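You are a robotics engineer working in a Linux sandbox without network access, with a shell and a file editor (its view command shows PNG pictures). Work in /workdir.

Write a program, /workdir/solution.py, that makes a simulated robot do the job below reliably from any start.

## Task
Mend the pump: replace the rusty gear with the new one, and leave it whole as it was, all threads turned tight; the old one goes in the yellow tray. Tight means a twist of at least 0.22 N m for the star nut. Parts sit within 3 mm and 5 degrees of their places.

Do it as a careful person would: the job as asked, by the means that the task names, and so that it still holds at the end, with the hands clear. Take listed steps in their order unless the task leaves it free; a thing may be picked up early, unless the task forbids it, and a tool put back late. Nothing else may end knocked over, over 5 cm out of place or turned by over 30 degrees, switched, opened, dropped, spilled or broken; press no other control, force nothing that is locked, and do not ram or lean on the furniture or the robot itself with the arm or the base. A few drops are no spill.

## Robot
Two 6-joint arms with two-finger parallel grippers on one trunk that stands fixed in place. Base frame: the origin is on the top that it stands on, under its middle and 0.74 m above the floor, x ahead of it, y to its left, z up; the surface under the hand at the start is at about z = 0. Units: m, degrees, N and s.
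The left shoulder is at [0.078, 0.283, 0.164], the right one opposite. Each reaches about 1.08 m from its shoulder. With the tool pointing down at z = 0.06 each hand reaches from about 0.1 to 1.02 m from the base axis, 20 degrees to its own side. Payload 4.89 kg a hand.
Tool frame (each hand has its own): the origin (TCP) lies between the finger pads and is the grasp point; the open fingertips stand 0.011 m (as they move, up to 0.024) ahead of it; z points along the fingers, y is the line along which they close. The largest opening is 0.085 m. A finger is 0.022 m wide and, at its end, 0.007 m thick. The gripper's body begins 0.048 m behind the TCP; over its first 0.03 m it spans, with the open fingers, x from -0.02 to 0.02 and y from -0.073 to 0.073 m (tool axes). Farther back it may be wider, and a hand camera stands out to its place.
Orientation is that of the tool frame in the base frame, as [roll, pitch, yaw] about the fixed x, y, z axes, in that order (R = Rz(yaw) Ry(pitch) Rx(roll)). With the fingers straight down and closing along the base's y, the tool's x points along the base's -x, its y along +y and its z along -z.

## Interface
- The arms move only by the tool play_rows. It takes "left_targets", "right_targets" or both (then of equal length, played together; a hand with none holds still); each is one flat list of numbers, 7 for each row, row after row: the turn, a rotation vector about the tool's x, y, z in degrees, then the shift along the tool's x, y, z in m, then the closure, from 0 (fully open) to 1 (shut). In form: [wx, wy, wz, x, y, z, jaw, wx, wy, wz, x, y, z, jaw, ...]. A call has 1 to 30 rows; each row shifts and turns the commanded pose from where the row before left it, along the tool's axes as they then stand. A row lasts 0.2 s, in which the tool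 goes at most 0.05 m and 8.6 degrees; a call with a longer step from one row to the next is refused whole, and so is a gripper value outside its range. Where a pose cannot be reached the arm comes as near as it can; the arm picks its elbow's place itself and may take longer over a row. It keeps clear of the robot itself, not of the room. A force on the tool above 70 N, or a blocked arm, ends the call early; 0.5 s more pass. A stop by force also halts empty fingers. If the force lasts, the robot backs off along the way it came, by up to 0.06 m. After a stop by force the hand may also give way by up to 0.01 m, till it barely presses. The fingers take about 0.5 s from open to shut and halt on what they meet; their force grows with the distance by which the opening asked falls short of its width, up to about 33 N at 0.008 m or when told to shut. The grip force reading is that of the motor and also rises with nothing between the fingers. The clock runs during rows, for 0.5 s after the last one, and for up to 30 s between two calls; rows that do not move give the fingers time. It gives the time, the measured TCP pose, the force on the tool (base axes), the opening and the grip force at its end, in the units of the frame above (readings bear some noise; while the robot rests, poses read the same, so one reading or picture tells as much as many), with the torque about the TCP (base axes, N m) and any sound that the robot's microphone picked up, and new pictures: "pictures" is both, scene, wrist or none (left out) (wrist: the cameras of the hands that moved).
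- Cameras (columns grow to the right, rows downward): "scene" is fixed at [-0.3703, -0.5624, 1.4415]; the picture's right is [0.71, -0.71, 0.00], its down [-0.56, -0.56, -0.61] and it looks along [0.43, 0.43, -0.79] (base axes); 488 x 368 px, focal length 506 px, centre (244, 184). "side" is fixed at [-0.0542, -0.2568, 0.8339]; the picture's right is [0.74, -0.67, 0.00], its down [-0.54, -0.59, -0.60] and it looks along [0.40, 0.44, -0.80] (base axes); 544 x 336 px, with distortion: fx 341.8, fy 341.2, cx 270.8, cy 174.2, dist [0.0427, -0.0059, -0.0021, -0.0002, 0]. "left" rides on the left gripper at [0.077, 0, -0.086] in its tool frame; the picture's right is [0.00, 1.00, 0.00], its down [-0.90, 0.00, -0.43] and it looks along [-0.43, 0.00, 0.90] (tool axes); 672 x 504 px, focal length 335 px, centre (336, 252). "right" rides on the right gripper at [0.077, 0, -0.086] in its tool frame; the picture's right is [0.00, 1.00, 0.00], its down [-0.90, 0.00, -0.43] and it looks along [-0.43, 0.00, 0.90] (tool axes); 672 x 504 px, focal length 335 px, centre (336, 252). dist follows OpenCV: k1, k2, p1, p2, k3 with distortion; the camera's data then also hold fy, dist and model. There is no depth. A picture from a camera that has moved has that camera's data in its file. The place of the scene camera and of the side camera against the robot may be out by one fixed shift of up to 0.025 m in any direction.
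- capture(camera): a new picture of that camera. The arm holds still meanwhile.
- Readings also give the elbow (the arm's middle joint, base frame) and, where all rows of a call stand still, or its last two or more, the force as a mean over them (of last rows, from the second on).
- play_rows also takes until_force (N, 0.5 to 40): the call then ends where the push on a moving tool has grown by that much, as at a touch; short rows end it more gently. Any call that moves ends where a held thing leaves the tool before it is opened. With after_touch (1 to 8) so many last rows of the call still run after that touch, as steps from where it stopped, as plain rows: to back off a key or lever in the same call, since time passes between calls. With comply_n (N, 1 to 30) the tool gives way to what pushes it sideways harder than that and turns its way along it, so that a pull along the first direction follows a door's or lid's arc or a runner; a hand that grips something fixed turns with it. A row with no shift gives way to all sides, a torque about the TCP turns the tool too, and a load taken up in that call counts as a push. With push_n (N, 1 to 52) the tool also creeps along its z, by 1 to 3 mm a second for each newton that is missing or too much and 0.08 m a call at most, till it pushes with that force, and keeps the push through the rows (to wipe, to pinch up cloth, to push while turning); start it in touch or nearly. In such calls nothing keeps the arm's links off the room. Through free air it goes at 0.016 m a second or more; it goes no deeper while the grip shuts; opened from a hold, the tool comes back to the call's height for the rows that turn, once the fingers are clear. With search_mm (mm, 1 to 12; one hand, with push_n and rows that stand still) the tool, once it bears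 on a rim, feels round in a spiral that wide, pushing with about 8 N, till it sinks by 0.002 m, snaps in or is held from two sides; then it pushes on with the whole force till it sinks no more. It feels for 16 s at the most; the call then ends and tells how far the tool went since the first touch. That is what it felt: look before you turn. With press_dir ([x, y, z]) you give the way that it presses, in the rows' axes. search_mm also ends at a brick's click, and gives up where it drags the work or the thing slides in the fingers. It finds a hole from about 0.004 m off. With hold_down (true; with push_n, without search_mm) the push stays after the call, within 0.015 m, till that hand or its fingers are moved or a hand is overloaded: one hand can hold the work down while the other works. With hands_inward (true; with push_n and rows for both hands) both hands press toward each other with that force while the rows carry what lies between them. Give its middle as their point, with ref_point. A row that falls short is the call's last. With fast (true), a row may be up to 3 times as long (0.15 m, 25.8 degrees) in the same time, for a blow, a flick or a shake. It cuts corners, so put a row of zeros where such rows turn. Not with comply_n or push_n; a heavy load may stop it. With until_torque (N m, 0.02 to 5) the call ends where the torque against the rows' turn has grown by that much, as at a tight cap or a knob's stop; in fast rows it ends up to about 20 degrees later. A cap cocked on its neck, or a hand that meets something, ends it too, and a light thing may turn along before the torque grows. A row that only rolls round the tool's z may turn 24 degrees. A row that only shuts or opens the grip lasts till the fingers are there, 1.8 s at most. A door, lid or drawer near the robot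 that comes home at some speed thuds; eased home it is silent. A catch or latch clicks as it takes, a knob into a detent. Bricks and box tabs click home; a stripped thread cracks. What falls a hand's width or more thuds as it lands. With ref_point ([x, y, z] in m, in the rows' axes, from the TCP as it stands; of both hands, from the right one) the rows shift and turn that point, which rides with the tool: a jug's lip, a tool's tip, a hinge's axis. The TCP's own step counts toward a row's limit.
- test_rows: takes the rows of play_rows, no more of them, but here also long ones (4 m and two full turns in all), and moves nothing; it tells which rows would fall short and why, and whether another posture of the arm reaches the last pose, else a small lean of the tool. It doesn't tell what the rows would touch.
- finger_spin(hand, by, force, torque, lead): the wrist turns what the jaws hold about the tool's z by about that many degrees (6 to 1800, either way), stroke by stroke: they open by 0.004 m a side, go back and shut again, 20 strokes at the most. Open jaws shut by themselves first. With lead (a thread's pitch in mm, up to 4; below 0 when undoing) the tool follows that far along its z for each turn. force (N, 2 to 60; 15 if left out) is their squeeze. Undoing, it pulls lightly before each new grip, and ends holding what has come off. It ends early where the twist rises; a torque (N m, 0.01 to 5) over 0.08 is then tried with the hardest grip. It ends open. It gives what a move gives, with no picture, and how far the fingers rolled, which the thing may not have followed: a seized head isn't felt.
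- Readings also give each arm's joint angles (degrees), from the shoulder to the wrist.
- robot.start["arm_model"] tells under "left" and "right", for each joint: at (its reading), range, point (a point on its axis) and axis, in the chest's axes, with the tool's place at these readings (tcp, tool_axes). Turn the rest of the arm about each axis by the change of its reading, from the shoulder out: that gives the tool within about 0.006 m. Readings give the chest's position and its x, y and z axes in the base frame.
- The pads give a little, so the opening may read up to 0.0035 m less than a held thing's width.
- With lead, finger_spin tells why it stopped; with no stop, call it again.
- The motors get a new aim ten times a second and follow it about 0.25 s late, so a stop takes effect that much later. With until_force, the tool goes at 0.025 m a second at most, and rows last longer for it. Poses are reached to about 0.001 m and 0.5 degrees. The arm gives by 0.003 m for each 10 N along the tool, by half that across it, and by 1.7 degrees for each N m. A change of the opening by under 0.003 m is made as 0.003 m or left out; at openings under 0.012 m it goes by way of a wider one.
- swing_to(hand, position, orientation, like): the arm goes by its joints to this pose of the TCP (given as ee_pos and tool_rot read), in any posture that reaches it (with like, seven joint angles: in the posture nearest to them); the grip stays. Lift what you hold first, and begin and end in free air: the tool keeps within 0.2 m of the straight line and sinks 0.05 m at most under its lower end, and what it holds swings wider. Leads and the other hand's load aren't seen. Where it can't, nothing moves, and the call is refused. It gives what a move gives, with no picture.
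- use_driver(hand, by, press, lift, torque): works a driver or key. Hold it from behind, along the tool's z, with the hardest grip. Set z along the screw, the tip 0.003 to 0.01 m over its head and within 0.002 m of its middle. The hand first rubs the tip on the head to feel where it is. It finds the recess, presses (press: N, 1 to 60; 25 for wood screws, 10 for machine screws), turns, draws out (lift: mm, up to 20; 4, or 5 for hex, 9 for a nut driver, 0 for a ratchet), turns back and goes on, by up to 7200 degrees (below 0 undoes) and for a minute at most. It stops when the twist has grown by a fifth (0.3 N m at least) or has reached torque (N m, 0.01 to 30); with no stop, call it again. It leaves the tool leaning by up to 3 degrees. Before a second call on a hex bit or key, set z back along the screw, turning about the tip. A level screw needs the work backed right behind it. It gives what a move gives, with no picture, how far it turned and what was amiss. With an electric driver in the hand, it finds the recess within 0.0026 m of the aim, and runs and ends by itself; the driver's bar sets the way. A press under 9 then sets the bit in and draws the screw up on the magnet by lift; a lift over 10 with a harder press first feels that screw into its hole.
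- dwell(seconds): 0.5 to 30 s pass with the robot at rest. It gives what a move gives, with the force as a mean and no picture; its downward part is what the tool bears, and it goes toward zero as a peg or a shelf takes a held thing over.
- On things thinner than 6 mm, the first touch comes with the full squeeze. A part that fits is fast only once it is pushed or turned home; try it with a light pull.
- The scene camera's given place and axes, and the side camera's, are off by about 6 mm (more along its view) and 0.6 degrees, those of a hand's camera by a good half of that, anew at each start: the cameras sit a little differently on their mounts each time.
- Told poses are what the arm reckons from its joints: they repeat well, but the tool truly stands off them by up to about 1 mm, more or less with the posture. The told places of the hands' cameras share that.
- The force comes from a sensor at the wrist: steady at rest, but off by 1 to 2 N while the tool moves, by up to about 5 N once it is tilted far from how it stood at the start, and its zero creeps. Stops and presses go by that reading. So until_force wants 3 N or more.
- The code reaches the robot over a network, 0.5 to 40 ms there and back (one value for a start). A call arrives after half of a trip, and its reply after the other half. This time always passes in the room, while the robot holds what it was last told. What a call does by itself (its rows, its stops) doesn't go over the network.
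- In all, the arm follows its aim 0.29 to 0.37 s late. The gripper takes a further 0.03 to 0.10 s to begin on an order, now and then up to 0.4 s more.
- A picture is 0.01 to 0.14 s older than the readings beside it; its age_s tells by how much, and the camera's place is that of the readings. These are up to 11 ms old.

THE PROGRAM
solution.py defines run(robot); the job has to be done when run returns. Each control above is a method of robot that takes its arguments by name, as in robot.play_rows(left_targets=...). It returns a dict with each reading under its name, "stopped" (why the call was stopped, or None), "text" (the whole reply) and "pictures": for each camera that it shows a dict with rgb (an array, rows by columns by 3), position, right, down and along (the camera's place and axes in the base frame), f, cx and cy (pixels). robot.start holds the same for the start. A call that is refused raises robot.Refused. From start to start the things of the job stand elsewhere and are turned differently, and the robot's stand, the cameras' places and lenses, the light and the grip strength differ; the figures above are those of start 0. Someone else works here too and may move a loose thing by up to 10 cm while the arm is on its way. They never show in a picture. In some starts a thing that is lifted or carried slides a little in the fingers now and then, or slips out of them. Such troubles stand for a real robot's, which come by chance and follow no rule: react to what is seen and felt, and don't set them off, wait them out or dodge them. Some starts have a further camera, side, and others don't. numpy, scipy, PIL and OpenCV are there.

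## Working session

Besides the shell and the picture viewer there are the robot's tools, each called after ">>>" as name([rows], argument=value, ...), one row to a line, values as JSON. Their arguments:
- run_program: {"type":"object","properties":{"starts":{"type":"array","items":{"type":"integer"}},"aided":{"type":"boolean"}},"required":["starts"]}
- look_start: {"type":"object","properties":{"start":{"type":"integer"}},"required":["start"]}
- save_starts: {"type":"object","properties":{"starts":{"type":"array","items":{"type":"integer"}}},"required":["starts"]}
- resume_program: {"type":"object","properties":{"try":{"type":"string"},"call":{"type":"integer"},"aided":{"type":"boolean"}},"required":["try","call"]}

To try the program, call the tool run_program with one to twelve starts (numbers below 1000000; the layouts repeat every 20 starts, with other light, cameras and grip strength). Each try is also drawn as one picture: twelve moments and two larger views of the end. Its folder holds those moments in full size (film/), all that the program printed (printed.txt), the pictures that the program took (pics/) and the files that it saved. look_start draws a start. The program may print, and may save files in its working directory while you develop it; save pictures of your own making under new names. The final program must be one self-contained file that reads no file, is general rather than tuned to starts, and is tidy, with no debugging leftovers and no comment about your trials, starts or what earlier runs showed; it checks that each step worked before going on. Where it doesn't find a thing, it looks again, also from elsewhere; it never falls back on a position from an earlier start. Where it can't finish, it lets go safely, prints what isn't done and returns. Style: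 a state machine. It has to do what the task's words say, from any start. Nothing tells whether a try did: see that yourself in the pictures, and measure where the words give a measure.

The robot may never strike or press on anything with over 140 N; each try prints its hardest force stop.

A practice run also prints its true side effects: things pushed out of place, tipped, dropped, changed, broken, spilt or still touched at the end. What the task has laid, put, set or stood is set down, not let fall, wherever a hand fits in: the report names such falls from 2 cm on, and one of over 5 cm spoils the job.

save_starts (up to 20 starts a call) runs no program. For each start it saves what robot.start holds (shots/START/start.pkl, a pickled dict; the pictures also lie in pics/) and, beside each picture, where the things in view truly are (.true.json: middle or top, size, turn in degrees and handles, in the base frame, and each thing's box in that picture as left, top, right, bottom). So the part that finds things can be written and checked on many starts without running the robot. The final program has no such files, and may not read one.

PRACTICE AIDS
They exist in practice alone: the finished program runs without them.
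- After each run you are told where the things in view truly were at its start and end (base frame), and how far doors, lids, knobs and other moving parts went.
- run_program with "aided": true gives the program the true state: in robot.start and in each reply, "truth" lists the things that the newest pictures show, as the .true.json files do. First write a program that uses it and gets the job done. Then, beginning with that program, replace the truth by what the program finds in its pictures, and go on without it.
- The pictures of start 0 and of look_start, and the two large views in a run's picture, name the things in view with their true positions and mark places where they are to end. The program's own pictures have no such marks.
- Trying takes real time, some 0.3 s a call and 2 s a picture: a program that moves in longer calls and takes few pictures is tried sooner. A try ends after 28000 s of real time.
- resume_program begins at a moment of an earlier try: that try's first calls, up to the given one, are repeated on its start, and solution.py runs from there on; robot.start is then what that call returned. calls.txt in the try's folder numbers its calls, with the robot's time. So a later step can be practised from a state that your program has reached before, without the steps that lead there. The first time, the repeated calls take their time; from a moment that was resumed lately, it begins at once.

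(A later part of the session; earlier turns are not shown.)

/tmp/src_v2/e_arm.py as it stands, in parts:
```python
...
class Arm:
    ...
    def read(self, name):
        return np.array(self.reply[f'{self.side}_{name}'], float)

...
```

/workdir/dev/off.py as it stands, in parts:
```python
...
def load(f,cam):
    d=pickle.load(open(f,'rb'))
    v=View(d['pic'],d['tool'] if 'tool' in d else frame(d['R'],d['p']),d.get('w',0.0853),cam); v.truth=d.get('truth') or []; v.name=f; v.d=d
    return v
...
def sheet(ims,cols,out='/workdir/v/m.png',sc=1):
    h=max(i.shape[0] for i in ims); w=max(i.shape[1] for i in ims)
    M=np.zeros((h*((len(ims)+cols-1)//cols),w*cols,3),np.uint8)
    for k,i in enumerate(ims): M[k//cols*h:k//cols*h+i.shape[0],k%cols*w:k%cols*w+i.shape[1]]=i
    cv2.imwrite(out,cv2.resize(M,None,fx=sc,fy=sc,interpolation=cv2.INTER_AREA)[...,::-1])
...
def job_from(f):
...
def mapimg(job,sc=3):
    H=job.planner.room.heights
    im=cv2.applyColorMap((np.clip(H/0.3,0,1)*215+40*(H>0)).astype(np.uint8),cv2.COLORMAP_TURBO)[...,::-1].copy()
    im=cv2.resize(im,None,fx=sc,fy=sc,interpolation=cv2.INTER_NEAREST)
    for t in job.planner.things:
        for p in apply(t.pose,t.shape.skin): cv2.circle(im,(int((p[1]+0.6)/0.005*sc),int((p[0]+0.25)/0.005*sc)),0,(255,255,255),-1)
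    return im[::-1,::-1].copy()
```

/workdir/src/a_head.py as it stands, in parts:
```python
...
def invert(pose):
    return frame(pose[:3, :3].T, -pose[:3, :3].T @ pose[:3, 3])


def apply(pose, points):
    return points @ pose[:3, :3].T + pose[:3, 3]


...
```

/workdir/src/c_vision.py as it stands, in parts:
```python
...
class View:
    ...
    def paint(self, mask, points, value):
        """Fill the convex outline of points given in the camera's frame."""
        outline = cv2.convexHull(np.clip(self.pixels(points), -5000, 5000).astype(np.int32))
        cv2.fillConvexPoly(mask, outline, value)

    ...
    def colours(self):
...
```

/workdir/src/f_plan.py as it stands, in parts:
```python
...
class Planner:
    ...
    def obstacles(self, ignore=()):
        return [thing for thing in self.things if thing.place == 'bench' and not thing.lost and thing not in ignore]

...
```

```bash
cd /workdir && sed -n 1,340p src/g_job.py
```

```text
# ------------------------------------------------------------------------------------------ job

SURVEY = [hand_pose(x, y, 0.41, yaw, tilt) for x, y, yaw, tilt in
          [(0.44, -0.03, 90, 15), (0.24, -0.1, 90, 20), (0.2, 0.14, 90, 5), (0.42, 0.14, 90, 0),
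           (0.3, 0.25, 180, 0), (0.2, 0.25, 90, 0), (0.3, -0.05, 0, 0), (0.3, -0.15, 180, 0), (0.45, -0.2, 90, 0)]]
LEFT_RETREAT = [hand_pose(x, y, 0.5, yaw) for x, y, yaw in [(0.4, 0.7, 45), (0.02, 0.92, 100), (-0.33, 0.75, 145)]]
BENCH_MIDDLE, BENCH_RADIUS = (0.25, 0.0), 0.45
DRIVE_SEAT = shift(-AXLE * MM, 0, 0.03)
SHAFT_TOP, STUD_TOP, TRAY_FLOOR = 0.096, 0.087, 0.004
LEAD, SPIN_OPENING = 0.00125 / 360, 0.06
SEATING_TORQUE, AIMED_TORQUE, LEAST_TORQUE = 0.08, 0.42, 0.3
GEAR_GRIPS = [Grip(0.0181, 30, 0.023), Grip(0.0405, 30, 0.002, 0.018)]
NUT_GRIPS = [Grip(0.0357, 60, 0.011), Grip(0.038, 30, 0.011)]
TILTS = (-30, -15, 0, 20, 40, 58)
ATTEMPTS = 8


class Job:
    """The state machine: each state is a method that does its work, checks it and returns the next."""

    def __init__(self, robot):
        self.robot, self.arm, self.camera = robot, Arm(robot, 'right'), Camera()
        self.pump, self.tray = Thing('pump', WHOLE_PUMP), Thing('tray', TRAY, sure=0.55)
        idler = shift(AXLE * MM, 0, 0.03)
        self.old_gear = Part('rusty gear', OLD_GEAR, 'pump', idler, GEAR_GRIPS, sure=0.35)
        self.new_gear = Part('new gear', NEW_GEAR, 'bench', idler, GEAR_GRIPS, sure=0.45)
        self.plate = Part('bearing plate', PLATE, 'pump', shift(z=0.05), [Grip(0.058, 180, -0.003)])
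        self.cover = Part('cover', COVER, 'pump', shift(z=0.06), [Grip(0.058, 180, 0.003)], sure=0.6)
        self.nuts = [Part('front star nut', NUT, 'pump', shift(STUD * MM, 0, 0.078), NUT_GRIPS),
                     Part('rear star nut', NUT, 'pump', shift(-STUD * MM, 0, 0.078), NUT_GRIPS, floor=0.0945)]
        self.parts = [*self.nuts, self.cover, self.plate, self.old_gear, self.new_gear]
        self.planner = Planner(self.arm, [self.pump, self.tray, *self.parts])
        self.steps = [*(('take off', part) for part in self.parts[:4]), ('discard', self.old_gear),
                      *(('fit', part) for part in (self.new_gear, self.plate, self.cover)),
                      *((task, nut) for nut in self.nuts for task in ('fit', 'tighten'))]
        self.views, self.sweep, self.setbacks = [], None, 0
        self.restart = self.make_room

    @property
    def task(self):
        return self.steps[0][0]

    @property
    def part(self):
        return self.steps[0][1]

    @property
    def bench(self):
        return self.pump.pose[2, 3]

    def run(self):
        state = self.restart
        while state:
            try:
                state = state()
            except (Slipped, Setback, self.robot.Refused) as trouble:
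                state = self.after(trouble, state)

    def after(self, trouble, state):
        if isinstance(trouble, Slipped):
            self.part.place, self.part.pose = 'bench', self.part.shape.lay(self.arm.pose @ self.part.held, self.bench)
            self.part.tumbled, trouble = True, f'the {self.part.name} slipped out of the fingers'
        elif self.steps and self.setbacks >= 1:
            self.part.tumbled = True
        print(f'{state.__name__}: {trouble}')
        return None if state == self.give_up else self.again(self.recover, 1)

    def again(self, state, cost=0.5):
        """Go back to a state, unless this step has used up its attempts."""
        self.setbacks += cost
        return state if self.setbacks < ATTEMPTS else self.give_up

    # ---- seeing

    def look(self):
        return View(self.robot.capture(camera='right')['pictures']['right'], self.arm.pose, self.arm.width, self.camera)

    def shows_at(self, view, thing, pose):
        """Whether a thing shows at or very near a pose, which is then noted."""
        lowest = thing.shape.lowest(pose)
        pose = refine([view], thing.shape, pose, ROLLING if thing.tumbled else SLIDING)
        if likeness(view, thing.shape, pose) < thing.sure:
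            return False
        thing.seen_at(thing.shape.lay(pose, lowest))
        return True

    def singled_out(self, thing, hits):
        """The poses among (likeness, pose) that are surely this thing's, not those of one that looks the same."""
        twins = [other.pose for other in self.parts if other is not thing and other.shape is thing.shape]
        if thing is self.new_gear:
            twins.append(self.pump.pose @ DRIVE_SEAT)
        return [pose for score, pose in hits if score > thing.sure and all(apart(pose, twin) > 0.015 for twin in twins)]

    def sight(self, view, thing, radius=0.13):
        """Whether a loose thing shows, upright or as it lay, within a radius; its pose is then noted."""
        if self.shows_at(view, thing, thing.pose):
            return True
        for height in {self.bench, thing.shape.lowest(thing.pose)}:
            poses = self.singled_out(thing, detect(view, thing.shape, thing.pose[:2, 3], radius, shift(z=height)))
            if poses:
                thing.seen_at(min(poses, key=lambda pose: apart(pose, thing.pose)))
                return True
        return False

    def rests(self, part, pose):
        """Whether a part at a pose would lie on the bench or on a known thing."""
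        body, height = apply(pose, part.shape.skin), part.shape.lowest(pose) - self.bench
        gaps = [thing.distance(body).min() for thing in self.planner.obstacles([part])]
        return height > -0.004 and min([height] + gaps) < 0.005

    def sight_tumbled(self, views, part, radius):
        """Whether a part shows, lying in any way, in the last picture and another; its pose is then noted."""
        grounds = [(part.pose[:2, 3], radius, self.bench + 0.003)]
        grounds += [(self.pump.pose[:2, 3], 0.08, self.bench + height) for height in (0.04, 0.07)]
        hits = detect_tumbled(views, part.shape, grounds, self.planner.room)
        poses = [pose for pose in self.singled_out(part, hits) if self.rests(part, pose)]
        if not poses:
            return False
        part.seen_at(poses[0])
        if part.shape.lowest(part.pose) < self.bench + 0.003:
            part.pose = settle_on(views, part.shape, part.pose, self.bench)
            part.tumbled = tilt_of(part.pose) > 3
        return True

    def notice_moves(self, views, newcomer=None):
        """Look for the loose things whose places show bare in the last picture, or are taken by a newcomer."""
        view = views[-1]
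        for thing in self.planner.obstacles([self.pump, newcomer]):
            spots = apply(thing.pose, np.array([spot for spot, _ in thing.shape.spots_at(thing.pose)]))
            bare = sample(view.colours['bench'] & view.clear, view.project(spots), cv2.INTER_NEAREST).mean()
            ousted = newcomer in self.parts and thing.distance(apply(newcomer.pose, newcomer.shape.skin)).min() < -0.003
            if (bare > 0.2 or ousted) and not self.sight(view, thing) and (bare > 0.6 or ousted):
                thing.lost, thing.tumbled = True, thing in self.parts
                if thing.tumbled and len(views) > 1:
                    self.sight_tumbled(views, thing, 0.15)

    def seek(self, thing):
        """Look for a loose thing from over its last place, then from ever farther off."""
        near, views = list(self.planner.lookouts(thing.pose[:2, 3])), []
        for count, pose in enumerate(near + SURVEY):
            if not self.planner.go(pose):
                continue
            views.append(self.look())
            radius = 0.15 if count < len(near) else BENCH_RADIUS
            if thing in self.parts and apart(thing.pose, self.pump.pose @ thing.seat) < 0.05:
                if self.see_in_pump(views[-1], thing):
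                    return
            if (len(views) > 1 and self.sight_tumbled(views[-3:], thing, radius) if thing.tumbled
                    else self.sight(views[-1], thing, radius)):
                return self.notice_moves(views[-3:], thing)
        thing.tumbled = thing in self.parts
        raise Setback(f'the {thing.name} is not to be found')

    def see_in_pump(self, view, part):
        """Whether a part shows in its seat, or a nut on its stud; its turn and height are then noted."""
        seat = self.pump.pose @ part.seat
        heights = np.arange(0, 0.0081, 0.002) if part in self.nuts else [0.0]
        yaws = np.arange(0, part.shape.period, 10) if part.shape.period < 180 else [0.0]
        sigma = [0.0005, 0.0005, 0.001 if part in self.nuts else 0.0003, 0.1, 0.1, 5]
        poses = [refine([view], part.shape, seat @ level(0, 0, z, yaw), sigma, (4, 2, 1.5))
                 for z in heights for yaw in yaws]
        best = max(poses, key=lambda pose: likeness(view, part.shape, pose))
        if likeness(view, part.shape, best) < part.sure or apart(best, seat) > 0.003:
            return False
        part.place, part.tumbled, part.lost = 'pump', False, False
        part.pose = level(*seat[:2, 3], max(best[2, 3], seat[2, 3]), yaw_of(best))
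        return True

    def check_grip(self, view):
        """Measure how the part sits in the fingers; False if it does not show there."""
        score, held = pose_in_hand(view, self.part.shape, self.part.held)
        if score > self.part.sure:
            self.part.held = held
        return score > self.part.sure

    # ---- handling

    def rise(self):
        """Draw the hand straight up from whatever it has been at."""
        target = self.planner.cruising(shift(z=0.005) @ self.arm.aim, self.planner.outline(self.arm.opening))
        self.arm.move(target)

    def let_go(self, place):
        part = self.part
        part.place, part.pose = place, self.arm.pose @ part.held
        self.arm.holding = None
        self.arm.grip(min(OPEN, self.arm.width + 0.018))
        self.rise()

    def height_of_load(self):
        return (self.arm.pose @ self.part.held)[2, 3]

    def free_spots(self):
        """Poses on the bench for the held part, the handiest first, as long as they leave room."""
        part, planner = self.part, self.planner
        span = np.arange(-0.36, 0.361, 0.015)
        places = np.array([(*(self.pump.pose[:2, 3] + offset), 0.0) for offset in itertools.product(span, span)])
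        free = planner.room.distance(places)
        for thing in planner.obstacles():
            places, free = (array[thing.distance(places + (0, 0, 0.002)) > 0.04] for array in (places, free))
        costs = (np.linalg.norm(places - self.pump.pose[:3, 3], axis=1) + 0.6 * np.maximum(0, 0.11 - free)
                 + planner.crampedness(places))
        options = sorted((cost + 0.0004 * abs(turned), *place[:2], turned) for turned in (0, -45, 45, -90, 90)
                         for cost, place, gap in zip(costs, places, free) if gap > 0.04)
        lying = hand_pose(0, 0, 0, planner.HANDY_YAW, np.clip(pitch_of(part.held), TILTS[0], TILTS[-1])) @ part.held
        lying = part.shape.lay(frame(lying[:3, :3]), self.bench)
        load, hand = apply(part.held, part.shape.skin), hand_points(part.grip.width + 0.024)
        for margin in (0.032, 0.015):
            for _, x, y, turned in options:
                spot = level(x, y, 0, turned) @ lying
                tool = spot @ invert(part.held)
                if (planner.clearance([tool], load) > margin
                        and planner.clearance([tool, upright(tool, spot)], hand) > margin / 2):
                    yield spot

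    def carry_over(self, spots, leeway=0.0):
        """Carry the held part over the first of these poses that is in reach; returns that pose.

        With leeway, an upright hand must also reach the places that far around it.
        """
        refused = []
        for spot in spots:
            if any(apart(spot, other) < 0.02 and angle_between(spot, other) < 10 for other in refused):
                continue
            tool = spot @ invert(self.part.held)
            around = [shift(*offset) @ upright(tool, spot) for offset in circle(leeway, corners=6) if leeway]
            if self.planner.go(shift(z=0.06) @ tool, then=[shift(z=-0.012) @ tool, *around]):
                return spot
            refused.append(spot)
            if len(refused) > 60:
                break
        raise Setback(f'no place for the {self.part.name} is in reach')

    def set_down(self, spot):
        """Lower the held part until it stands, and let go."""
        part, tool = self.part, spot @ invert(self.part.held)
        if not self.arm.feel(shift(z=0.012) @ tool, 4, step=0.005):
            if not self.arm.feel(shift(z=-0.008) @ tool, 4, step=0.002):
                raise Setback(f'the {part.name} met nothing to stand on')
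        if self.height_of_load() > spot[2, 3] + 0.01:
            raise Setback(f'something is in the way of the {part.name}')
        self.let_go('bench')
        part.pose = level(*part.pose[:2, 3], part.shape.lowest(spot), yaw_of(part.pose))
        part.tumbled = tilt_of(spot) > 20

    def put_on_bench(self):
        for _ in range(3):
            spot = self.carry_over(self.free_spots(), 0.03)
            view = self.look()
            self.notice_moves([view])
            self.check_grip(view)
            if self.planner.clearance([spot @ invert(self.part.held)], self.planner.outline(SHUT)) > 0.008:
                return self.set_down(spot)
        raise Setback('the bench has no free place')

    def sweeps(self, nut_yaw, tool_pose):
        """Half turns of the wrist, as lists of poses by rising yaw, that begin square to a nut's lobes."""
        outline, options = hand_points(SPIN_OPENING), []
        bearing = self.arm.bearing(tool_pose(0))
        for low in bearing + wrap(nut_yaw + np.arange(0, 360, 60) - bearing):
            if -165 < low - bearing < -15:
                poses = [tool_pose(low + turned) for turned in range(0, 181, 30)]
                gap = self.planner.clearance(poses, outline, [self.pump])
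                options.append((abs(low - 30) / 180 - 100 * min(gap, 0.02), low, poses))
        return [(low, poses) for _, low, poses in sorted(options, key=lambda option: option[0])]

    def regrip(self, yaw):
        """Let go of the nut on its stud, roll to a yaw and grip it again."""
        arm, heading = self.arm, self.arm.heading(self.arm.aim)
        arm.play(arm.rest(SPIN_OPENING) + arm.rows([self.part.tool_pose(heading)], SPIN_OPENING)
                 + arm.roll(yaw - heading, 0, SPIN_OPENING), free=True)
        arm.play(arm.rows([self.part.tool_pose(yaw)], SPIN_OPENING) + arm.rest(SHUT))
        if not -0.003 < arm.width - self.part.grip.width < 0.006:
            raise Setback(f'the {self.part.name} is not between the fingers')

    def wind_up(self):
        """Take a new grip for tightening, as far back as the lobes allow; returns the stroke to be had."""
        heading = self.arm.heading(self.arm.aim)
        heading += 60 * ((self.sweep + 181 - heading) // 60)
        self.regrip(heading)
        return heading - self.sweep

    def held_by_thread(self):
        """Pull lightly at the gripped nut; if it holds, ease off again."""
        arm, before = self.arm, self.arm.pose[2, 3]
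        arm.play(arm.rows([at_height(arm.aim, before + 0.0035)], SHUT) + arm.rest(SHUT, 2))
        if arm.pose[2, 3] - before > 0.0017:
            return False
        arm.play(arm.rows([at_height(arm.aim, before)], SHUT))
        return True

    def work_in(self, tool, twist):
        """Press the held part on lightly and feel round with it, so that it may drop home."""
        arm = self.arm
        tool, axis = at_height(tool, arm.aim[2, 3]), (tool @ self.part.held)[:3, 3]
        poses = [shift(*axis) @ level(size * 0.0016 * math.cos(k), size * 0.0016 * math.sin(k), 0,
                                      size * twist * math.sin(0.7 * k)) @ shift(*-axis) @ tool
                 for k, size in enumerate(np.r_[np.linspace(0.3, 1, 22), 0.5, 0])]
        arm.play(arm.rows(poses, SHUT) + arm.rest(SHUT, 2), push_n=6)

    # ---- states: getting to know the bench

    def make_room(self):
        left = Arm(self.robot, 'left')
        left.move(at_height(left.aim, 0.48), *LEFT_RETREAT)
        self.arm.move(at_height(self.arm.aim, 0.42))
        self.restart = self.survey
        return self.survey

    def survey(self):
        wanted = [self.pump, self.tray, self.new_gear]
        self.views, hits = [], {thing: [] for thing in wanted}
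        for pose in SURVEY:
            if not self.planner.go(pose, OPEN):
                continue
            self.views.append(self.look())
            for thing in wanted:
                hits[thing] += [pose for score, pose in detect(self.views[-1], thing.shape, BENCH_MIDDLE, BENCH_RADIUS)
                                if score > thing.sure]
            if len(self.views) >= 4 + self.setbacks and all(hits.values()):
                break
        for thing in wanted:
            if not hits[thing]:
                raise Setback(f'the {thing.name} is not to be found')
            thing.seen_at(max(hits[thing], key=lambda pose: sum(
                likeness(view, thing.shape, refine([view], thing.shape, pose)) ** 2 for view in self.views)))
        self.planner.room = Room(self.views, wanted)
        return self.look_back

    def look_back(self):
        """Add a picture from the bench's far side, which shows the space over whatever leans away."""
        x, y = self.pump.pose[:2, 3]
        if self.planner.go(hand_pose(min(x + 0.3, self.planner.room.far_side() - 0.17), y + 0.03, 0.41, 180)):
            self.views.append(self.look())
            self.planner.room = Room(self.views, self.planner.obstacles())
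        return self.measure_pump

    def measure_pump(self):
        x, y = self.pump.pose[:2, 3]
```

```bash
cd /workdir && sed -n 341,680p src/g_job.py; cat dev/z_dev.py build.sh
```

```text
        outline, close = hand_points(OPEN), []
        overhead = hand_pose(0, 0, 0, 90, CAMERA_TILT)
        overhead = shift(*((x, y, 0.298) - (overhead @ CAMERA_MOUNT)[:3, 3])) @ overhead
        for pose in [overhead] + [hand_pose(x, y, 0.18, yaw) for yaw in (210, 150, 30, 90, -30)]:
            for higher in (0.0, 0.04, 0.08):
                raised = shift(z=higher) @ pose
                if len(close) < 5 and self.planner.clearance([raised], outline) > 0 and self.planner.go(raised):
                    close.append(self.look())
                    break
        if len(close) < 3:
            raise Setback('the pump cannot be seen from near by')
        self.pump.pose = calibrate(close + self.views, calibrate(close, self.pump.pose))
        if np.median([likeness(view, WHOLE_PUMP, self.pump.pose) for view in close]) < self.pump.sure:
            self.camera.mount = CAMERA_MOUNT
            raise Setback('the pump does not look as it should')
        for thing in (self.tray, self.new_gear):
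            thing.pose = refine(self.views, thing.shape, at_height(thing.pose, self.bench))
        for part in self.parts[:5]:
            part.seen_at(self.pump.pose @ part.seat)
        self.planner.room = Room(self.views + close, self.planner.obstacles())
        self.restart, self.setbacks = self.begin_step, 0
        return self.begin_step

    # ---- states: one step

    def begin_step(self):
        if self.part is self.new_gear:
            return self.read_teeth
        return self.find

    def end_step(self):
        self.steps.pop(0)
        self.setbacks = 0
        if not self.steps:
            self.restart = self.inspect
        return self.restart

    def read_teeth(self):
        """See that the pocket is empty, and how the new gear must be turned to mesh."""
        drive = self.pump.pose @ DRIVE_SEAT
        for yaw in (90, 30, 150):
            if self.planner.go(hand_pose(*drive[:2, 3], 0.15, yaw), OPEN):
                view = self.look()
                poses = [refine([view], DRIVE_GEAR, drive @ turn('z', start), [0.0005, 0.0005, 0.0002, 0.1, 0.1, 5],
                                (4, 2, 1.5, 1.5)) for start in (0, 10, 20)]
                best = max(poses, key=lambda pose: likeness(view, DRIVE_GEAR, pose))
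                if likeness(view, DRIVE_GEAR, best) > 0.45:
                    self.new_gear.seat = level(AXLE * MM, 0, 0.03, 15 - yaw_of(invert(drive) @ best))
                    return self.find
        raise Setback('the drive gear does not show')

    def find(self):
        part = self.part
        if part.place != 'pump':
            self.seek(part)
        elif not any(self.planner.go(hand_pose(*part.pose[:2, 3], 0.16, yaw), OPEN)
                     and self.see_in_pump(self.look(), part) for yaw in (90, 30, 150)):
            part.place, part.pose = 'bench', at_height(part.pose, self.bench)
            raise Setback(f'the {part.name} does not show in the pump')
        if part.place == 'pump':
            return self.reach_for_nut if part in self.nuts else self.reach
        if part.stuck is None or apart(part.stuck, part.pose) > 0.005:
            return self.reach
        return self.end_step if part is self.old_gear and self.in_tray() else self.dislodge

    def dislodge(self):
        """Drag a part that could not be gripped where it lies into the open, with the fingertips on its top."""
        part, arm = self.part, self.arm
        part.stuck, part.tumbled = None, True
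        for tool, drag in self.planner.drags(part):
            if self.planner.go(shift(z=0.02) @ tool, SHUT, then=[tool, drag @ tool]):
                if not arm.feel(at_height(tool, self.bench + fingertip(SHUT) + 0.006), 4):
                    raise Setback(f'the {part.name} is no longer where it was')
                arm.play(arm.rows(arm.trace([drag @ arm.aim], 0.003), SHUT), until_force=25,
                         push_n=12 if part in (self.plate, self.cover) else 5, press_dir=(-tool[2, :3]).tolist())
                self.rise()
                arm.grip(OPEN)
                return self.find
        return self.reach

    def reach(self):
        """Bring the open hand over the part, turned the way that leaves most room, and upright if it can be."""
        part, planner, options = self.part, self.planner, []
        if part.place == 'pump':
            yaws, tilts, ignore = yaw_of(self.pump.pose) + np.array([0, 180]), [0], [self.pump]
        else:
            yaws, tilts, ignore = part.grip_yaws(), TILTS, [part]
        for yaw, tilt in itertools.product(yaws, tilts):
            tool = part.tool_pose(yaw, tilt)
            pitch = pitch_of(invert(tool) @ part.pose)
            last_tilt = np.clip(pitch, TILTS[0], TILTS[-1])
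            cost = planner.awkwardness(tool) + (abs(tilt) + abs(last_tilt)) / 16 + abs(pitch - last_tilt) / 3
            if self.task == 'fit' and part.grip.flats == 180:
                cost += 2 * planner.awkwardness(self.pump.pose @ part.seat @ invert(part.pose) @ tool)
            for opening in (min(OPEN, part.grip.width + slack) for slack in (0.024, 0.01)):
                swept = np.vstack([hand_points(width) for width in np.arange(opening, part.grip.width, -0.004)])
                gap = planner.clearance([tool], swept, ignore)
                if gap > 0 or part.place == 'pump':
                    options.append((cost - 20 * opening - 200 * min(gap, 0.01), yaw, tilt, opening))
        for _, yaw, tilt, opening in sorted(options):
            tool = part.tool_pose(yaw, tilt)
            if planner.go(shift(z=0.05) @ tool, opening, then=[tool]):
                part.held = invert(tool) @ part.pose
                return self.grasp
        part.stuck = part.pose
        raise Setback(f'the fingers cannot get at the {part.name}')

    def grasp(self):
        part, arm = self.part, self.arm
        part.stuck = part.pose
        if part.place != 'pump':
            if not self.shows_at(self.look(), part, part.pose):
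                raise Setback(f'the {part.name} is no longer where it was')
            arm.move(shift(z=0.045) @ part.pose @ invert(part.held))
        if arm.feel(part.pose @ invert(part.held), 5, step=0.004):
            raise Setback(f'the fingers met something over the {part.name}')
        if part.place != 'pump' and not self.shows_at(self.look(), part, part.pose):
            raise Setback(f'the {part.name} is no longer where it was')
        opening = arm.opening
        arm.grip(SHUT)
        if abs(arm.width - part.grip.width) > (0.008 if tilt_of(part.pose) > 10 else 0.002):
            arm.grip(opening)
            raise Setback(f'the fingers did not close on the {part.name} as they should')
        if part.place != 'pump':
            self.shows_at(self.look(), part, part.pose)
        part.held, part.stuck = invert(arm.pose) @ part.pose, None
        return self.lift

    def reach_for_nut(self):
        nut = self.part
        for self.sweep, poses in self.sweeps(yaw_of(nut.pose), nut.tool_pose):
            if self.task == 'tighten':
                poses.reverse()
            if self.planner.go(shift(z=0.025) @ poses[0], SPIN_OPENING, then=poses[::3]):
                if self.arm.feel(poses[0], 5, step=0.004):
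                    raise Setback(f'the fingers met something over the {nut.name}')
                return self.run_down if self.task == 'tighten' else self.unscrew
        raise Setback(f'the {nut.name} is out of reach')

    def unscrew(self):
        nut, arm = self.part, self.arm
        for _ in range(20):
            self.regrip(self.sweep)
            arm.play(arm.roll(180, 180 * LEAD, SHUT))
            nut.pose = at_height(nut.pose, min(nut.pose[2, 3] + 180 * LEAD, self.bench + STUD_TOP - 0.001))
            held = invert(arm.pose) @ level(*nut.pose[:3, 3], arm.heading(arm.pose))
            if nut.pose[2, 3] > self.bench + STUD_TOP - 0.004 and not self.held_by_thread():
                nut.held = held
                return self.lift
        raise Setback(f'the {nut.name} does not come off')

    def lift(self):
        part, arm = self.part, self.arm
        came_from, part.place, arm.holding = part.place, 'hand', arm.width
        clear = shift(z=SHAFT_TOP + 0.006 - self.height_of_load()) @ arm.aim
        if apart(part.pose, self.pump.pose) < 0.07 and arm.feel(clear, 25, step=0.005):
            arm.feel(shift(z=part.pose[2, 3] - self.height_of_load()) @ arm.aim, 30)
            self.let_go(came_from)
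            raise Setback(f'the {part.name} jams')
        if self.task == 'take off':
            return self.park
        if tilt_of(part.pose) > 5 or abs(pitch_of(part.held)) > 10:
            return self.again(self.recover)
        return self.discard if self.task == 'discard' else self.offer_nut if part in self.nuts else self.fit

    def park(self):
        self.put_on_bench()
        if self.part.tumbled or not self.sight(self.look(), self.part):
            self.seek(self.part)
        return self.end_step

    def in_tray(self):
        return bool(np.all(np.abs((invert(self.tray.pose) @ self.old_gear.pose)[:2, 3]) < (0.065, 0.045)))

    def tray_spots(self):
        """Poses in the tray for the held gear, the handiest first; beside a base the hand has to lean."""
        gear, tray, planner, options = self.part, self.tray, self.planner, []
        in_hand = yaw_of(hand_pose(0, 0, 0, planner.HANDY_YAW) @ gear.held)
        for x, y, turned, lean in itertools.product(np.linspace(-0.044, 0.044, 5), (0, -0.024, 0.024),
                                                    (0, -60, 60), (0, 15)):
            place = apply(tray.pose, np.array([x, y, TRAY_FLOOR + gear.shape.radius * math.sin(math.radians(lean))]))
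            cost = math.hypot(x, y) + 0.2 * planner.crampedness(place) + 0.0004 * abs(turned) + 0.003 * lean
            options.append((cost, planner.leaning(level(*place, in_hand + turned), lean)))
        outline = planner.outline(gear.grip.width + 0.018)
        for _, spot in sorted(options, key=lambda option: option[0]):
            if planner.clearance([spot @ invert(gear.held)], outline, [tray]) > 0.005:
                yield spot

    def discard(self):
        gear, tray = self.part, self.tray
        spot = self.carry_over(self.tray_spots())
        expected, view = tray.pose, self.look()
        if not self.sight(view, tray):
            self.seek(tray)
            return self.again(self.discard)
        if apart(tray.pose, expected) > 0.005:
            return self.again(self.discard)
        self.check_grip(view)
        self.set_down(spot)
        view = self.look()
        for thing in (tray, gear):
            if not self.sight(view, thing):
                self.seek(thing)
        if not self.in_tray():
            raise Setback('the rusty gear is not in the tray')
        return self.end_step

    def fit(self):
        part, arm = self.part, self.arm
        seat = self.pump.pose @ part.seat
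        if part.shape.period < 180:
            seat = min((seat @ turn('z', yaw) for yaw in range(0, 360, part.shape.period)),
                       key=lambda pose: abs(wrap(yaw_of(pose @ invert(part.held) @ DOWN) - yaw_of(self.pump.pose), 180))
                       + 20 * self.planner.awkwardness(pose @ invert(part.held)))
        hover = at_height(seat, self.bench + SHAFT_TOP + 0.015)
        if not self.planner.go(hover @ invert(part.held), then=[seat @ invert(part.held)]):
            raise Setback(f'the seat of the {part.name} is out of reach')
        if not self.check_grip(self.look()):
            raise Setback(f'the {part.name} does not show in the fingers')
        arm.move(shift(z=-0.008) @ hover @ invert(part.held))
        for attempt in range(6):
            if not arm.feel(shift(z=-0.009) @ seat @ invert(part.held), 7):
                raise Setback(f'the {part.name} met no seat')
            if self.height_of_load() > seat[2, 3] + 0.005:
                self.check_grip(self.look())
            if self.height_of_load() < seat[2, 3] + 0.005:
                self.let_go('pump')
                if not self.see_in_pump(self.look(), part):
                    raise Setback(f'the {part.name} does not show in its seat')
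                return self.end_step
            tool = seat @ invert(part.held)
            if attempt % 2:
                self.work_in(tool, 5 if part is self.new_gear else 1.2)
            arm.move(at_height(tool, arm.pose[2, 3] + 0.003))
        raise Setback(f'the {part.name} does not go home')

    def offer_nut(self):
        """Set the held nut on the tip of its stud."""
        nut, arm = self.part, self.arm
        x, y = (self.pump.pose @ nut.seat)[:2, 3]

        def tool_pose(yaw):
            return level(x, y, self.bench + STUD_TOP, yaw_of(hand_pose(0, 0, 0, yaw) @ nut.held)) @ invert(nut.held)

        for self.sweep, poses in self.sweeps(30, tool_pose):
            if self.planner.go(shift(z=0.02) @ poses[-1], then=poses[::-3]):
                break
        else:
            raise Setback(f'the stud of the {nut.name} is out of reach')
        if not self.check_grip(self.look()):
            raise Setback(f'the {nut.name} does not show in the fingers')
        tool = tool_pose(self.sweep + 180)
        arm.move(shift(z=0.008) @ tool)
        if not arm.feel(shift(z=-0.009) @ tool, 4, step=0.002):
            raise Setback(f'the {nut.name} missed its stud')
        return self.start_thread

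    def start_thread(self):
        nut, arm = self.part, self.arm
        nut.pose = at_height(self.pump.pose @ nut.seat, self.height_of_load())
        axis, pressed = nut.pose[:3, 3], shift(z=-0.0015) @ arm.aim
        arm.play(arm.rows([shift(*axis) @ level(0, 0, -turned * LEAD, -turned) @ shift(*-axis) @ pressed
                           for turned in np.linspace(0, 180, 24)], SHUT))
        if not self.held_by_thread():
            raise Setback(f'the thread of the {nut.name} has not caught')
        self.let_go('pump')
        return self.end_step

    def run_down(self):
        """Spin the nut down its stud until it bears on the cover."""
        nut, arm = self.part, self.arm
        lowest = (self.pump.pose @ nut.seat)[2, 3]
        for _ in range(20):
            stroke, speed = self.wind_up(), 8 if nut.pose[2, 3] < lowest + 0.0022 else 24
            stopped = arm.play(arm.roll(-stroke, -stroke * LEAD, SHUT, speed), until_torque=SEATING_TORQUE)
            turned = self.sweep + stroke - arm.heading(arm.aim)
            nut.pose = at_height(nut.pose, max(lowest, nut.pose[2, 3] - turned * LEAD))
            if stopped:
                return self.tighten
        raise Setback(f'the {nut.name} does not run down')

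    def tighten(self):
        """Turn on by small steps, reading the twist at rest after each."""
        nut, arm = self.part, self.arm
        self.wind_up()
        zero, width, twists, most = arm.torque, arm.width, [0.0, 0.0], 0.0
        for count in range(25):
            arm.play(arm.roll(-3, 0, SHUT) + arm.rest(SHUT, 2))
            twists.append(arm.torque - zero)
            most = max(most, np.median(twists[-3:]))
            if count == 4 and most < SEATING_TORQUE:
                return self.again(self.run_down)
            if most > AIMED_TORQUE or arm.width > width + 0.001:
                break
        arm.grip(SPIN_OPENING)
        self.rise()
        if most < LEAST_TORQUE:
            raise Setback(f'the {nut.name} is not tight yet')
        if not self.see_in_pump(self.look(), nut) or nut.pose[2, 3] > (self.pump.pose @ nut.seat)[2, 3] + 0.002:
            raise Setback(f'the {nut.name} is not down on the cover')
        return self.end_step

    # ---- states: setbacks and the end

    def recover(self):
        """Get the hand free and empty, so that the step can begin anew."""
        if self.steps and self.part.place == 'hand':
            self.rise()
            self.put_on_bench()
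        else:
            if self.arm.opening < 0.01:
                self.arm.grip(min(OPEN, self.arm.width + 0.018))
            self.rise()
            self.arm.grip(OPEN)
        return self.restart

    def inspect(self):
        if not self.planner.go(hand_pose(*self.pump.pose[:2, 3], 0.2, 90), OPEN):
            raise Setback('the pump is out of reach')
        if likeness(self.look(), WHOLE_PUMP, self.pump.pose) < self.pump.sure:
            raise Setback('the pump does not look whole')
        self.seek(self.tray)
        self.seek(self.old_gear)
        if not self.in_tray():
            self.steps, self.restart = [('discard', self.old_gear)], self.begin_step
            return self.begin_step
        self.arm.move(at_height(self.arm.aim, 0.27))
        print('The pump is mended and the rusty gear is in the tray.')
        return None

    def give_up(self):
        undone = [f'{task} the {part.name}' for task, part in self.steps] or ['the last check']
        print('Not done: ' + ', '.join(undone))
        self.recover()
        return None


def run(robot):
    Job(robot).run()


# ======== dev wrapper
import pickle, time, traceback
np.set_printoptions(precision=1, suppress=True, linewidth=200)
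_log = open('log.txt', 'w', buffering=1)
_t0 = time.time()
def log(*a): print(*a, file=_log)
def xyw(p): return np.r_[p[:3,3]*1e3, yaw_of(p), tilt_of(p)]
def heldstr(h): return xyw(DOWN @ h)
_n = [0]; _calls = [0]
def _wrap(cls, name, post):
    f = getattr(cls, name)
    def g(self, *a, **k):
        r = f(self, *a, **k); post(self, r, *a, **k); return r
    g.__name__ = name; setattr(cls, name, g)
def _state(name):
    f = getattr(Job, name)
    def g(self):
        log('== %s %s  clock %.0f real %.0f cpu %.0f call %d' % (name, self.steps and (self.task, self.part.name), self.arm.reply['clock'], time.time()-_t0, time.process_time(), _calls[0]))
        try:
            pickle.dump(dict(state=name, call=_calls[0], mount=self.camera.mount, hue=self.camera.bench_hue, steps=len(self.steps), sweep=self.sweep, aim=self.arm.aim, opening=self.arm.opening, holding=self.arm.holding, heights=self.planner.room.heights.astype(np.float16),
                         things={t.name: (t.place, t.pose, getattr(t,'held',None), getattr(t,'seat',None)) for t in self.planner.things}), open('st%03d_%s.pk' % (_calls[0], name), 'wb'))
            return f(self)
        except (Slipped, Setback) as e:
            log('!! ', type(e).__name__, e, xyw(self.arm.pose)); raise
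        except Exception:
            log(traceback.format_exc()); raise
    g.__name__ = name; setattr(Job, name, g)
for _s in STATES if 'STATES' in globals() else 'make_room survey look_back measure_pump read_teeth find reach grasp reach_for_nut unscrew lift park discard fit offer_nut start_thread run_down tighten recover inspect give_up dislodge'.split():
    if hasattr(Job, _s): _state(_s)
def _look(self, v):
    _n[0] += 1; v.n = _n[0]
    pickle.dump(dict(pic=dict(rgb=v.rgb, f=v.focal, cx=v.centre[0]+.5, cy=v.centre[1]+.5), tool=v.tool, w=v.width, truth=self.robot.truth, mount=self.camera.mount, hue=self.camera.bench_hue), open('v%03d.pkl' % _n[0], 'wb'))
    log('  look', _n[0], xyw(v.tool @ DOWN), 'w %.1f' % (v.width*1e3))
_wrap(Job, 'look', _look)
def _tr(self, thing):
    names = {'rusty gear': 'gear', 'cover': 'pump cover', 'pump': 'pump cover', 'tray': 'tray', 'front star nut': 'star nut', 'rear star nut': 'star nut'}
    c = [t for t in self.robot.truth or [] if names.get(thing.name, thing.name) in t['name'] and 'centre' in t]
    if not c or thing.pose is None: return ''
    t = min(c, key=lambda t: np.linalg.norm(np.array(t['centre'][:2])-thing.pose[:2,3])); return 'true %s %s %s' % (t['centre'], t.get('yaw'), t.get('tilt'))
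def _seen(tag):
    def post(self, r, view, thing, *a, **k): log('   ', tag, thing.name, r, xyw(thing.pose), '%.2f' % likeness(view, thing.shape, thing.pose), _tr(self, thing))
    return post
for _s in ('shows_at', 'sight', 'see_in_pump'): _wrap(Job, _s, _seen(_s))
_pih = pose_in_hand
def pose_in_hand(view, shape, held):
    r = _pih(view, shape, held); log('    in hand %.2f' % r[0], heldstr(held), '->', heldstr(r[1])); return r
_play = Arm.play
def play(self, rows, free=False, **g):
    try: return _play(self, rows, free, **g)
    finally:
        st = self.reply['stopped'] or ''
        log('    play %d' % len(rows), g or '', xyw(self.pose @ DOWN), 'e', ((self.pose-self.aim)[:3,3]*1e3), 'F', self.read('wrist_force'), 'Mz %.2f' % self.torque, 'w %.1f' % (self.width*1e3), st[11:75], self.reply.get('sound') or '')
Arm.play = play
_fo = Arm.first_out_of_reach
_wrap(Arm, 'first_out_of_reach', lambda self, r, w, o: r is not None and log('    out of reach', r, len(w), xyw(w[r] @ DOWN)))
class _Robot:
    def __init__(self, r): self._r = r; self.start = r.start; self.Refused = r.Refused; self.truth = r.start.get('truth')
    def __getattr__(self, name):
        f = getattr(self._r, name)
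        def g(**k):
            _calls[0] += 1; r = f(**k)
            if name == 'capture': self.truth = r.get('truth')
            return r
        return g
def run(robot):
    job = Job(_Robot(robot))
    if 'RESUME' in globals(): RESUME(job)
    job.run()
    log('END real %.0f cpu %.0f clock %.0f' % (time.time()-_t0, time.process_time(), job.arm.reply['clock']))
_dt = detect_tumbled
def detect_tumbled(views, shape, *a):
    t = time.process_time(); r = _dt(views, shape, *a)
    log('    tumbled %.0fs' % (time.process_time()-t), ' | '.join('%.2f %s' % (s, xyw(p).round()) for s, p in r[:4])); return r
_wrap(Job, 'sight_tumbled', lambda self, r, views, thing, *a: log('    sight_tumbled', thing.name, r, thing.tumbled, xyw(thing.pose), 'mid', apply(thing.pose, np.array([0,0,thing.shape.height/2]))*1e3, _tr(self, thing)))
#!/bin/bash
# build.sh [dev] [extra files]
cd /workdir
if [ "$1" = dev ]; then shift; cat src/[a-y]_*.py dev/z_dev.py "$@" > solution.py; else cat src/[a-y]_*.py > solution.py; fi
python3 -m py_compile solution.py && wc -l solution.py
```

```bash
cd /workdir && ls runs/034_start57 | head -80; sed -n 1,45p runs/034_start57/log.txt; ls dev
```

```text
calls.txt
film
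film.png
log.txt
pics
printed.txt
solution.py
st000_make_room.pk
st003_survey.pk
st015_look_back.pk
st018_measure_pump.pk
st033_find.pk
st036_reach_for_nut.pk
st039_unscrew.pk
st087_lift.pk
st088_park.pk
st096_find.pk
st099_reach_for_nut.pk
st102_unscrew.pk
st147_lift.pk
st148_park.pk
st156_find.pk
st159_reach.pk
st161_grasp.pk
st163_lift.pk
st164_park.pk
st172_find.pk
st175_reach.pk
st177_grasp.pk
st179_lift.pk
st180_park.pk
st326_find.pk
st329_reach.pk
st331_grasp.pk
st333_lift.pk
st334_discard.pk
st343_read_teeth.pk
st346_find.pk
st349_reach.pk
st351_grasp.pk
st357_fit.pk
st357_lift.pk
st365_find.pk
st368_reach.pk
st370_grasp.pk
st376_fit.pk
st376_lift.pk
st384_find.pk
st387_reach.pk
st389_grasp.pk
st395_fit.pk
st395_lift.pk
st403_find.pk
st406_reach.pk
st408_grasp.pk
st414_lift.pk
st414_offer_nut.pk
st419_start_thread.pk
st424_find.pk
st427_reach_for_nut.pk
st430_run_down.pk
st466_tighten.pk
st482_find.pk
st485_reach.pk
st487_grasp.pk
st493_lift.pk
st493_offer_nut.pk
st498_start_thread.pk
st503_find.pk
st506_reach_for_nut.pk
st509_run_down.pk
st542_tighten.pk
st557_inspect.pk
v001.pkl
v002.pkl
v003.pkl
v004.pkl
v005.pkl
v006.pkl
v007.pkl
== make_room ('take off', 'front star nut')  clock 0 real 5 cpu 3 call 0
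    play 31  [-330.3  749.1  499.5  144.8    0.1] e [ 0.  -0.1 -0.1] F [0.  0.1 0.7] Mz 0.02 w 85.1  
    play 3  [384.9  45.3 420.    0.1   0. ] e [0.  0.1 0. ] F [-0.2 -0.1  0. ] Mz -0.01 w 85.1  
== survey ('take off', 'front star nut')  clock 13 real 17 cpu 3 call 3
    play 15  [440.1 -30.5 409.4  90.   15. ] e [ 0.1 -0.3 -0.3] F [-0.2  0.4  0.3] Mz 0.02 w 85.1  
  look 1 [440.1 -30.5 409.4  90.   15. ] w 85.1
    play 8  [ 240.2 -100.6  410.7   90.1   20. ] e [ 0.  -0.3  0.4] F [0.5 0.3 0.4] Mz -0.04 w 85.1  
  look 2 [ 240.2 -100.6  410.7   90.1   20. ] w 85.1
    play 9  [200.2 140.2 409.9  90.1   4.9] e [ 0.1  0.1 -0.1] F [0.  0.1 0.2] Mz 0.00 w 85.1  
  look 3 [200.2 140.2 409.9  90.1   4.9] w 85.1
    play 8  [419.9 140.  410.4  90.2   0.2] e [-0.  -0.   0.3] F [ 0.  -0.1  0.3] Mz -0.01 w 85.1  
  look 4 [419.9 140.  410.4  90.2   0.2] w 85.1
== look_back ('take off', 'front star nut')  clock 30 real 56 cpu 17 call 15
    play 15  [440.2 177.2 409.8 179.7   0.4] e [ 0.1 -0.1 -0.2] F [-0.5 -0.5  0.3] Mz -0.02 w 85.1  
  look 5 [440.2 177.2 409.8 179.7   0.4] w 85.1
== measure_pump ('take off', 'front star nut')  clock 41 real 70 cpu 20 call 18
    play 19  [152.  179.4 187.   89.8  25.5] e [-0.2 -0.2  0.1] F [ 0.1  0.2 -0.1] Mz -0.01 w 85.1  
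  look 6 [152.  179.4 187.   89.8  25.5] w 85.1
    play 19  [ 152.1  147.6  179.9 -150.     0.2] e [-0.1  0.2 -0.1] F [-0.1  0.2  0.3] Mz 0.00 w 85.1  
  look 7 [ 152.1  147.6  179.9 -150.     0.2] w 85.1
    play 11  [152.  147.4 179.7 149.9   0.1] e [-0.2  0.  -0.3] F [-0.1  0.   0.2] Mz 0.02 w 85.1  
  look 8 [152.  147.4 179.7 149.9   0.1] w 85.1
    play 18  [152.  147.  179.2  30.    0.1] e [-0.2 -0.3 -0.7] F [-0.3 -0.2  0.3] Mz 0.01 w 85.1  
  look 9 [152.  147.  179.2  30.    0.1] w 85.1
    play 11  [152.2 147.4 180.1  89.7   0.1] e [0.  0.  0.1] F [0. 0. 0.] Mz 0.00 w 85.1  
  look 10 [152.2 147.4 180.1  89.7   0.1] w 85.1
== find ('take off', 'front star nut')  clock 62 real 106 cpu 26 call 33
    play 5  [144.7  98.6 160.   90.2   0.1] e [ 0.2 -0.2  0. ] F [-0.2 -0.1  0.5] Mz 0.00 w 85.1  
  look 11 [144.7  98.6 160.   90.2   0.1] w 85.1
    see_in_pump front star nut True [144.4  98.9  77.6 -30.    0. ] 0.83 true [0.145, 0.099, 0.089] -90.0 0
== reach_for_nut ('take off', 'front star nut')  clock 70 real 115 cpu 27 call 36
    play 11  [145.   98.7 136.3  29.9   0.1] e [ 0.5 -0.2  0.1] F [0.3 0.1 0.6] Mz 0.01 w 59.2  
    play 7 {'until_force': 5} [145.   98.8 111.   30.    0.1] e [ 0.5 -0.1 -0.2] F [ 0.  -0.1  0.7] Mz 0.01 w 59.2  
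== unscrew ('take off', 'front star nut')  clock 76 real 122 cpu 27 call 39
    play 3  [144.9  98.8 111.1  30.    0.1] e [ 0.4 -0.1 -0.1] F [0.2 0.  0.5] Mz 0.00 w 59.2  
    play 2  [144.8  99.  111.5  29.9   0.2] e [0.4 0.1 0.3] F [-0.6 -0.5  3.3] Mz 0.00 w 35.5  
    play 8  [ 144.    98.8  112.2 -150.2    0.2] e [-0.4 -0.1  0.4] F [ 0.  -0.9  0.3] Mz 0.00 w 35.5  
    play 10  [144.2  98.8 112.   29.8   0.3] e [-0.2 -0.1  0.1] F [ 0.  -0.1  0.6] Mz 0.00 w 59.2  
    play 2  [144.2  98.9 112.1  29.9   0.2] e [-0.2  0.   0.3] F [-0.1 -0.1  0.3] Mz -0.02 w 35.5  
    play 8  [ 144.6   99.1  112.7 -150.     0.2] e [0.2 0.2 0.2] F [0.1 0.1 0.3] Mz -0.04 w 35.5  
    play 10  [144.7  99.  112.6  29.6   0.1] e [0.3 0.1 0.1] F [0.  0.  0.4] Mz 0.01 w 59.2  
    play 2  [144.7  99.2 113.   29.9   0.1] e [0.3 0.3 0.5] F [2.5 1.7 0.3] Mz -0.01 w 35.5  
    play 8  [ 144.1   98.8  113.6 -150.     0.1] e [-0.3 -0.1  0.5] F [-0.2 -0.6  0.3] Mz 0.01 w 35.5  
    play 10  [144.2  98.9 113.6  29.7   0.1] e [-0.2  0.   0.4] F [0.  0.1 0.2] Mz 0.00 w 59.2  
    play 2  [144.2  98.8 113.9  29.9   0.1] e [-0.2 -0.1  0.8] F [-0.4 -0.7  2.9] Mz 0.01 w 35.5  
brief.sh
cal0.npy
lib0.py
lib1.py
lib2.py
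m1.py
m2.py
m3.py
meas.py
mkresume.py
mont.py
off.py
sum.py
t1.py
t10.py
t11.py
t12.py
t13.py
t14.py
t15.py
t16.py
t17.py
t18.py
t19.py
t2.py
t20.py
t21.py
t22.py
t3.py
t4.py
t5.py
t6.py
t7.py
t8.py
t9.py
tight.py
x_drop.py
x_par.py
x_reach.py
x_resume.py
x_scan.py
z_dev.py
```

```bash
cd /workdir && cat > dev/t23.py <<'E'
exec(open('/workdir/dev/off.py').read())
run=sys.argv[1]
f=sorted(glob.glob(run+'/st*_find.pk'))[0]
job=job_from(f); cam=job.camera
n=int(sys.argv[2]) if len(sys.argv)>2 else 10
views=[load(run+'/v%03d.pkl'%k,cam) for k in range(1,n+1)]
things=job.planner.obstacles()
ims=[]
for view in views:
    bare = cv2.morphologyEx(view.colours['bench'], cv2.MORPH_OPEN, np.ones((5, 5), np.uint8))
    known = np.zeros_like(bare)
    for thing in things:
        view.paint(known, apply(invert(view.eye) @ thing.pose, thing.shape.skin), 1)
    bare |= cv2.dilate(known, np.ones((9, 9), np.uint8))
    bare = cv2.morphologyEx(bare, cv2.MORPH_CLOSE, np.ones((5, 5), np.uint8)) & view.clear
    im=view.rgb.copy()
    cs,_=cv2.findContours(bare,cv2.RETR_LIST,cv2.CHAIN_APPROX_NONE); cv2.drawContours(im,cs,-1,(255,0,255),2)
    ims.append(im)
ims.append(mapimg(job,2))
sheet(ims,4,sc=0.6)
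for t in views[0].truth: print(t['name'], t.get('centre') or t.get('top'), t.get('size'), t.get('yaw'))
E
python3 dev/t23.py runs/034_start57
```

```text
drive gear [0.145, 0.168, 0.063] [0.041, 0.041, 0.066] -90.0
new gear [-0.009, -0.097, 0.02] [0.041, 0.041, 0.04] -178.0
bearing plate [0.145, 0.15, 0.055] [0.13, 0.058, 0.01] -90.0
pump cover [0.145, 0.15, 0.069] [0.13, 0.058, 0.018] -90.0
star nut [0.145, 0.201, 0.089] [0.041, 0.036, 0.022] -90.0
star nut [0.145, 0.099, 0.089] [0.041, 0.036, 0.022] -90.0
yellow tray [0.165, -0.21, 0.004] [0.154, 0.114] -90.0
repair tool box lid [0.489, -0.28, 0.167] None None
leaflet [0.403, 0.238, 0.133] [0.42, 0.193, 0.265] -76.0
repair tool box [0.49, -0.28, 0.062] [0.4, 0.208, 0.123] -90.0
```

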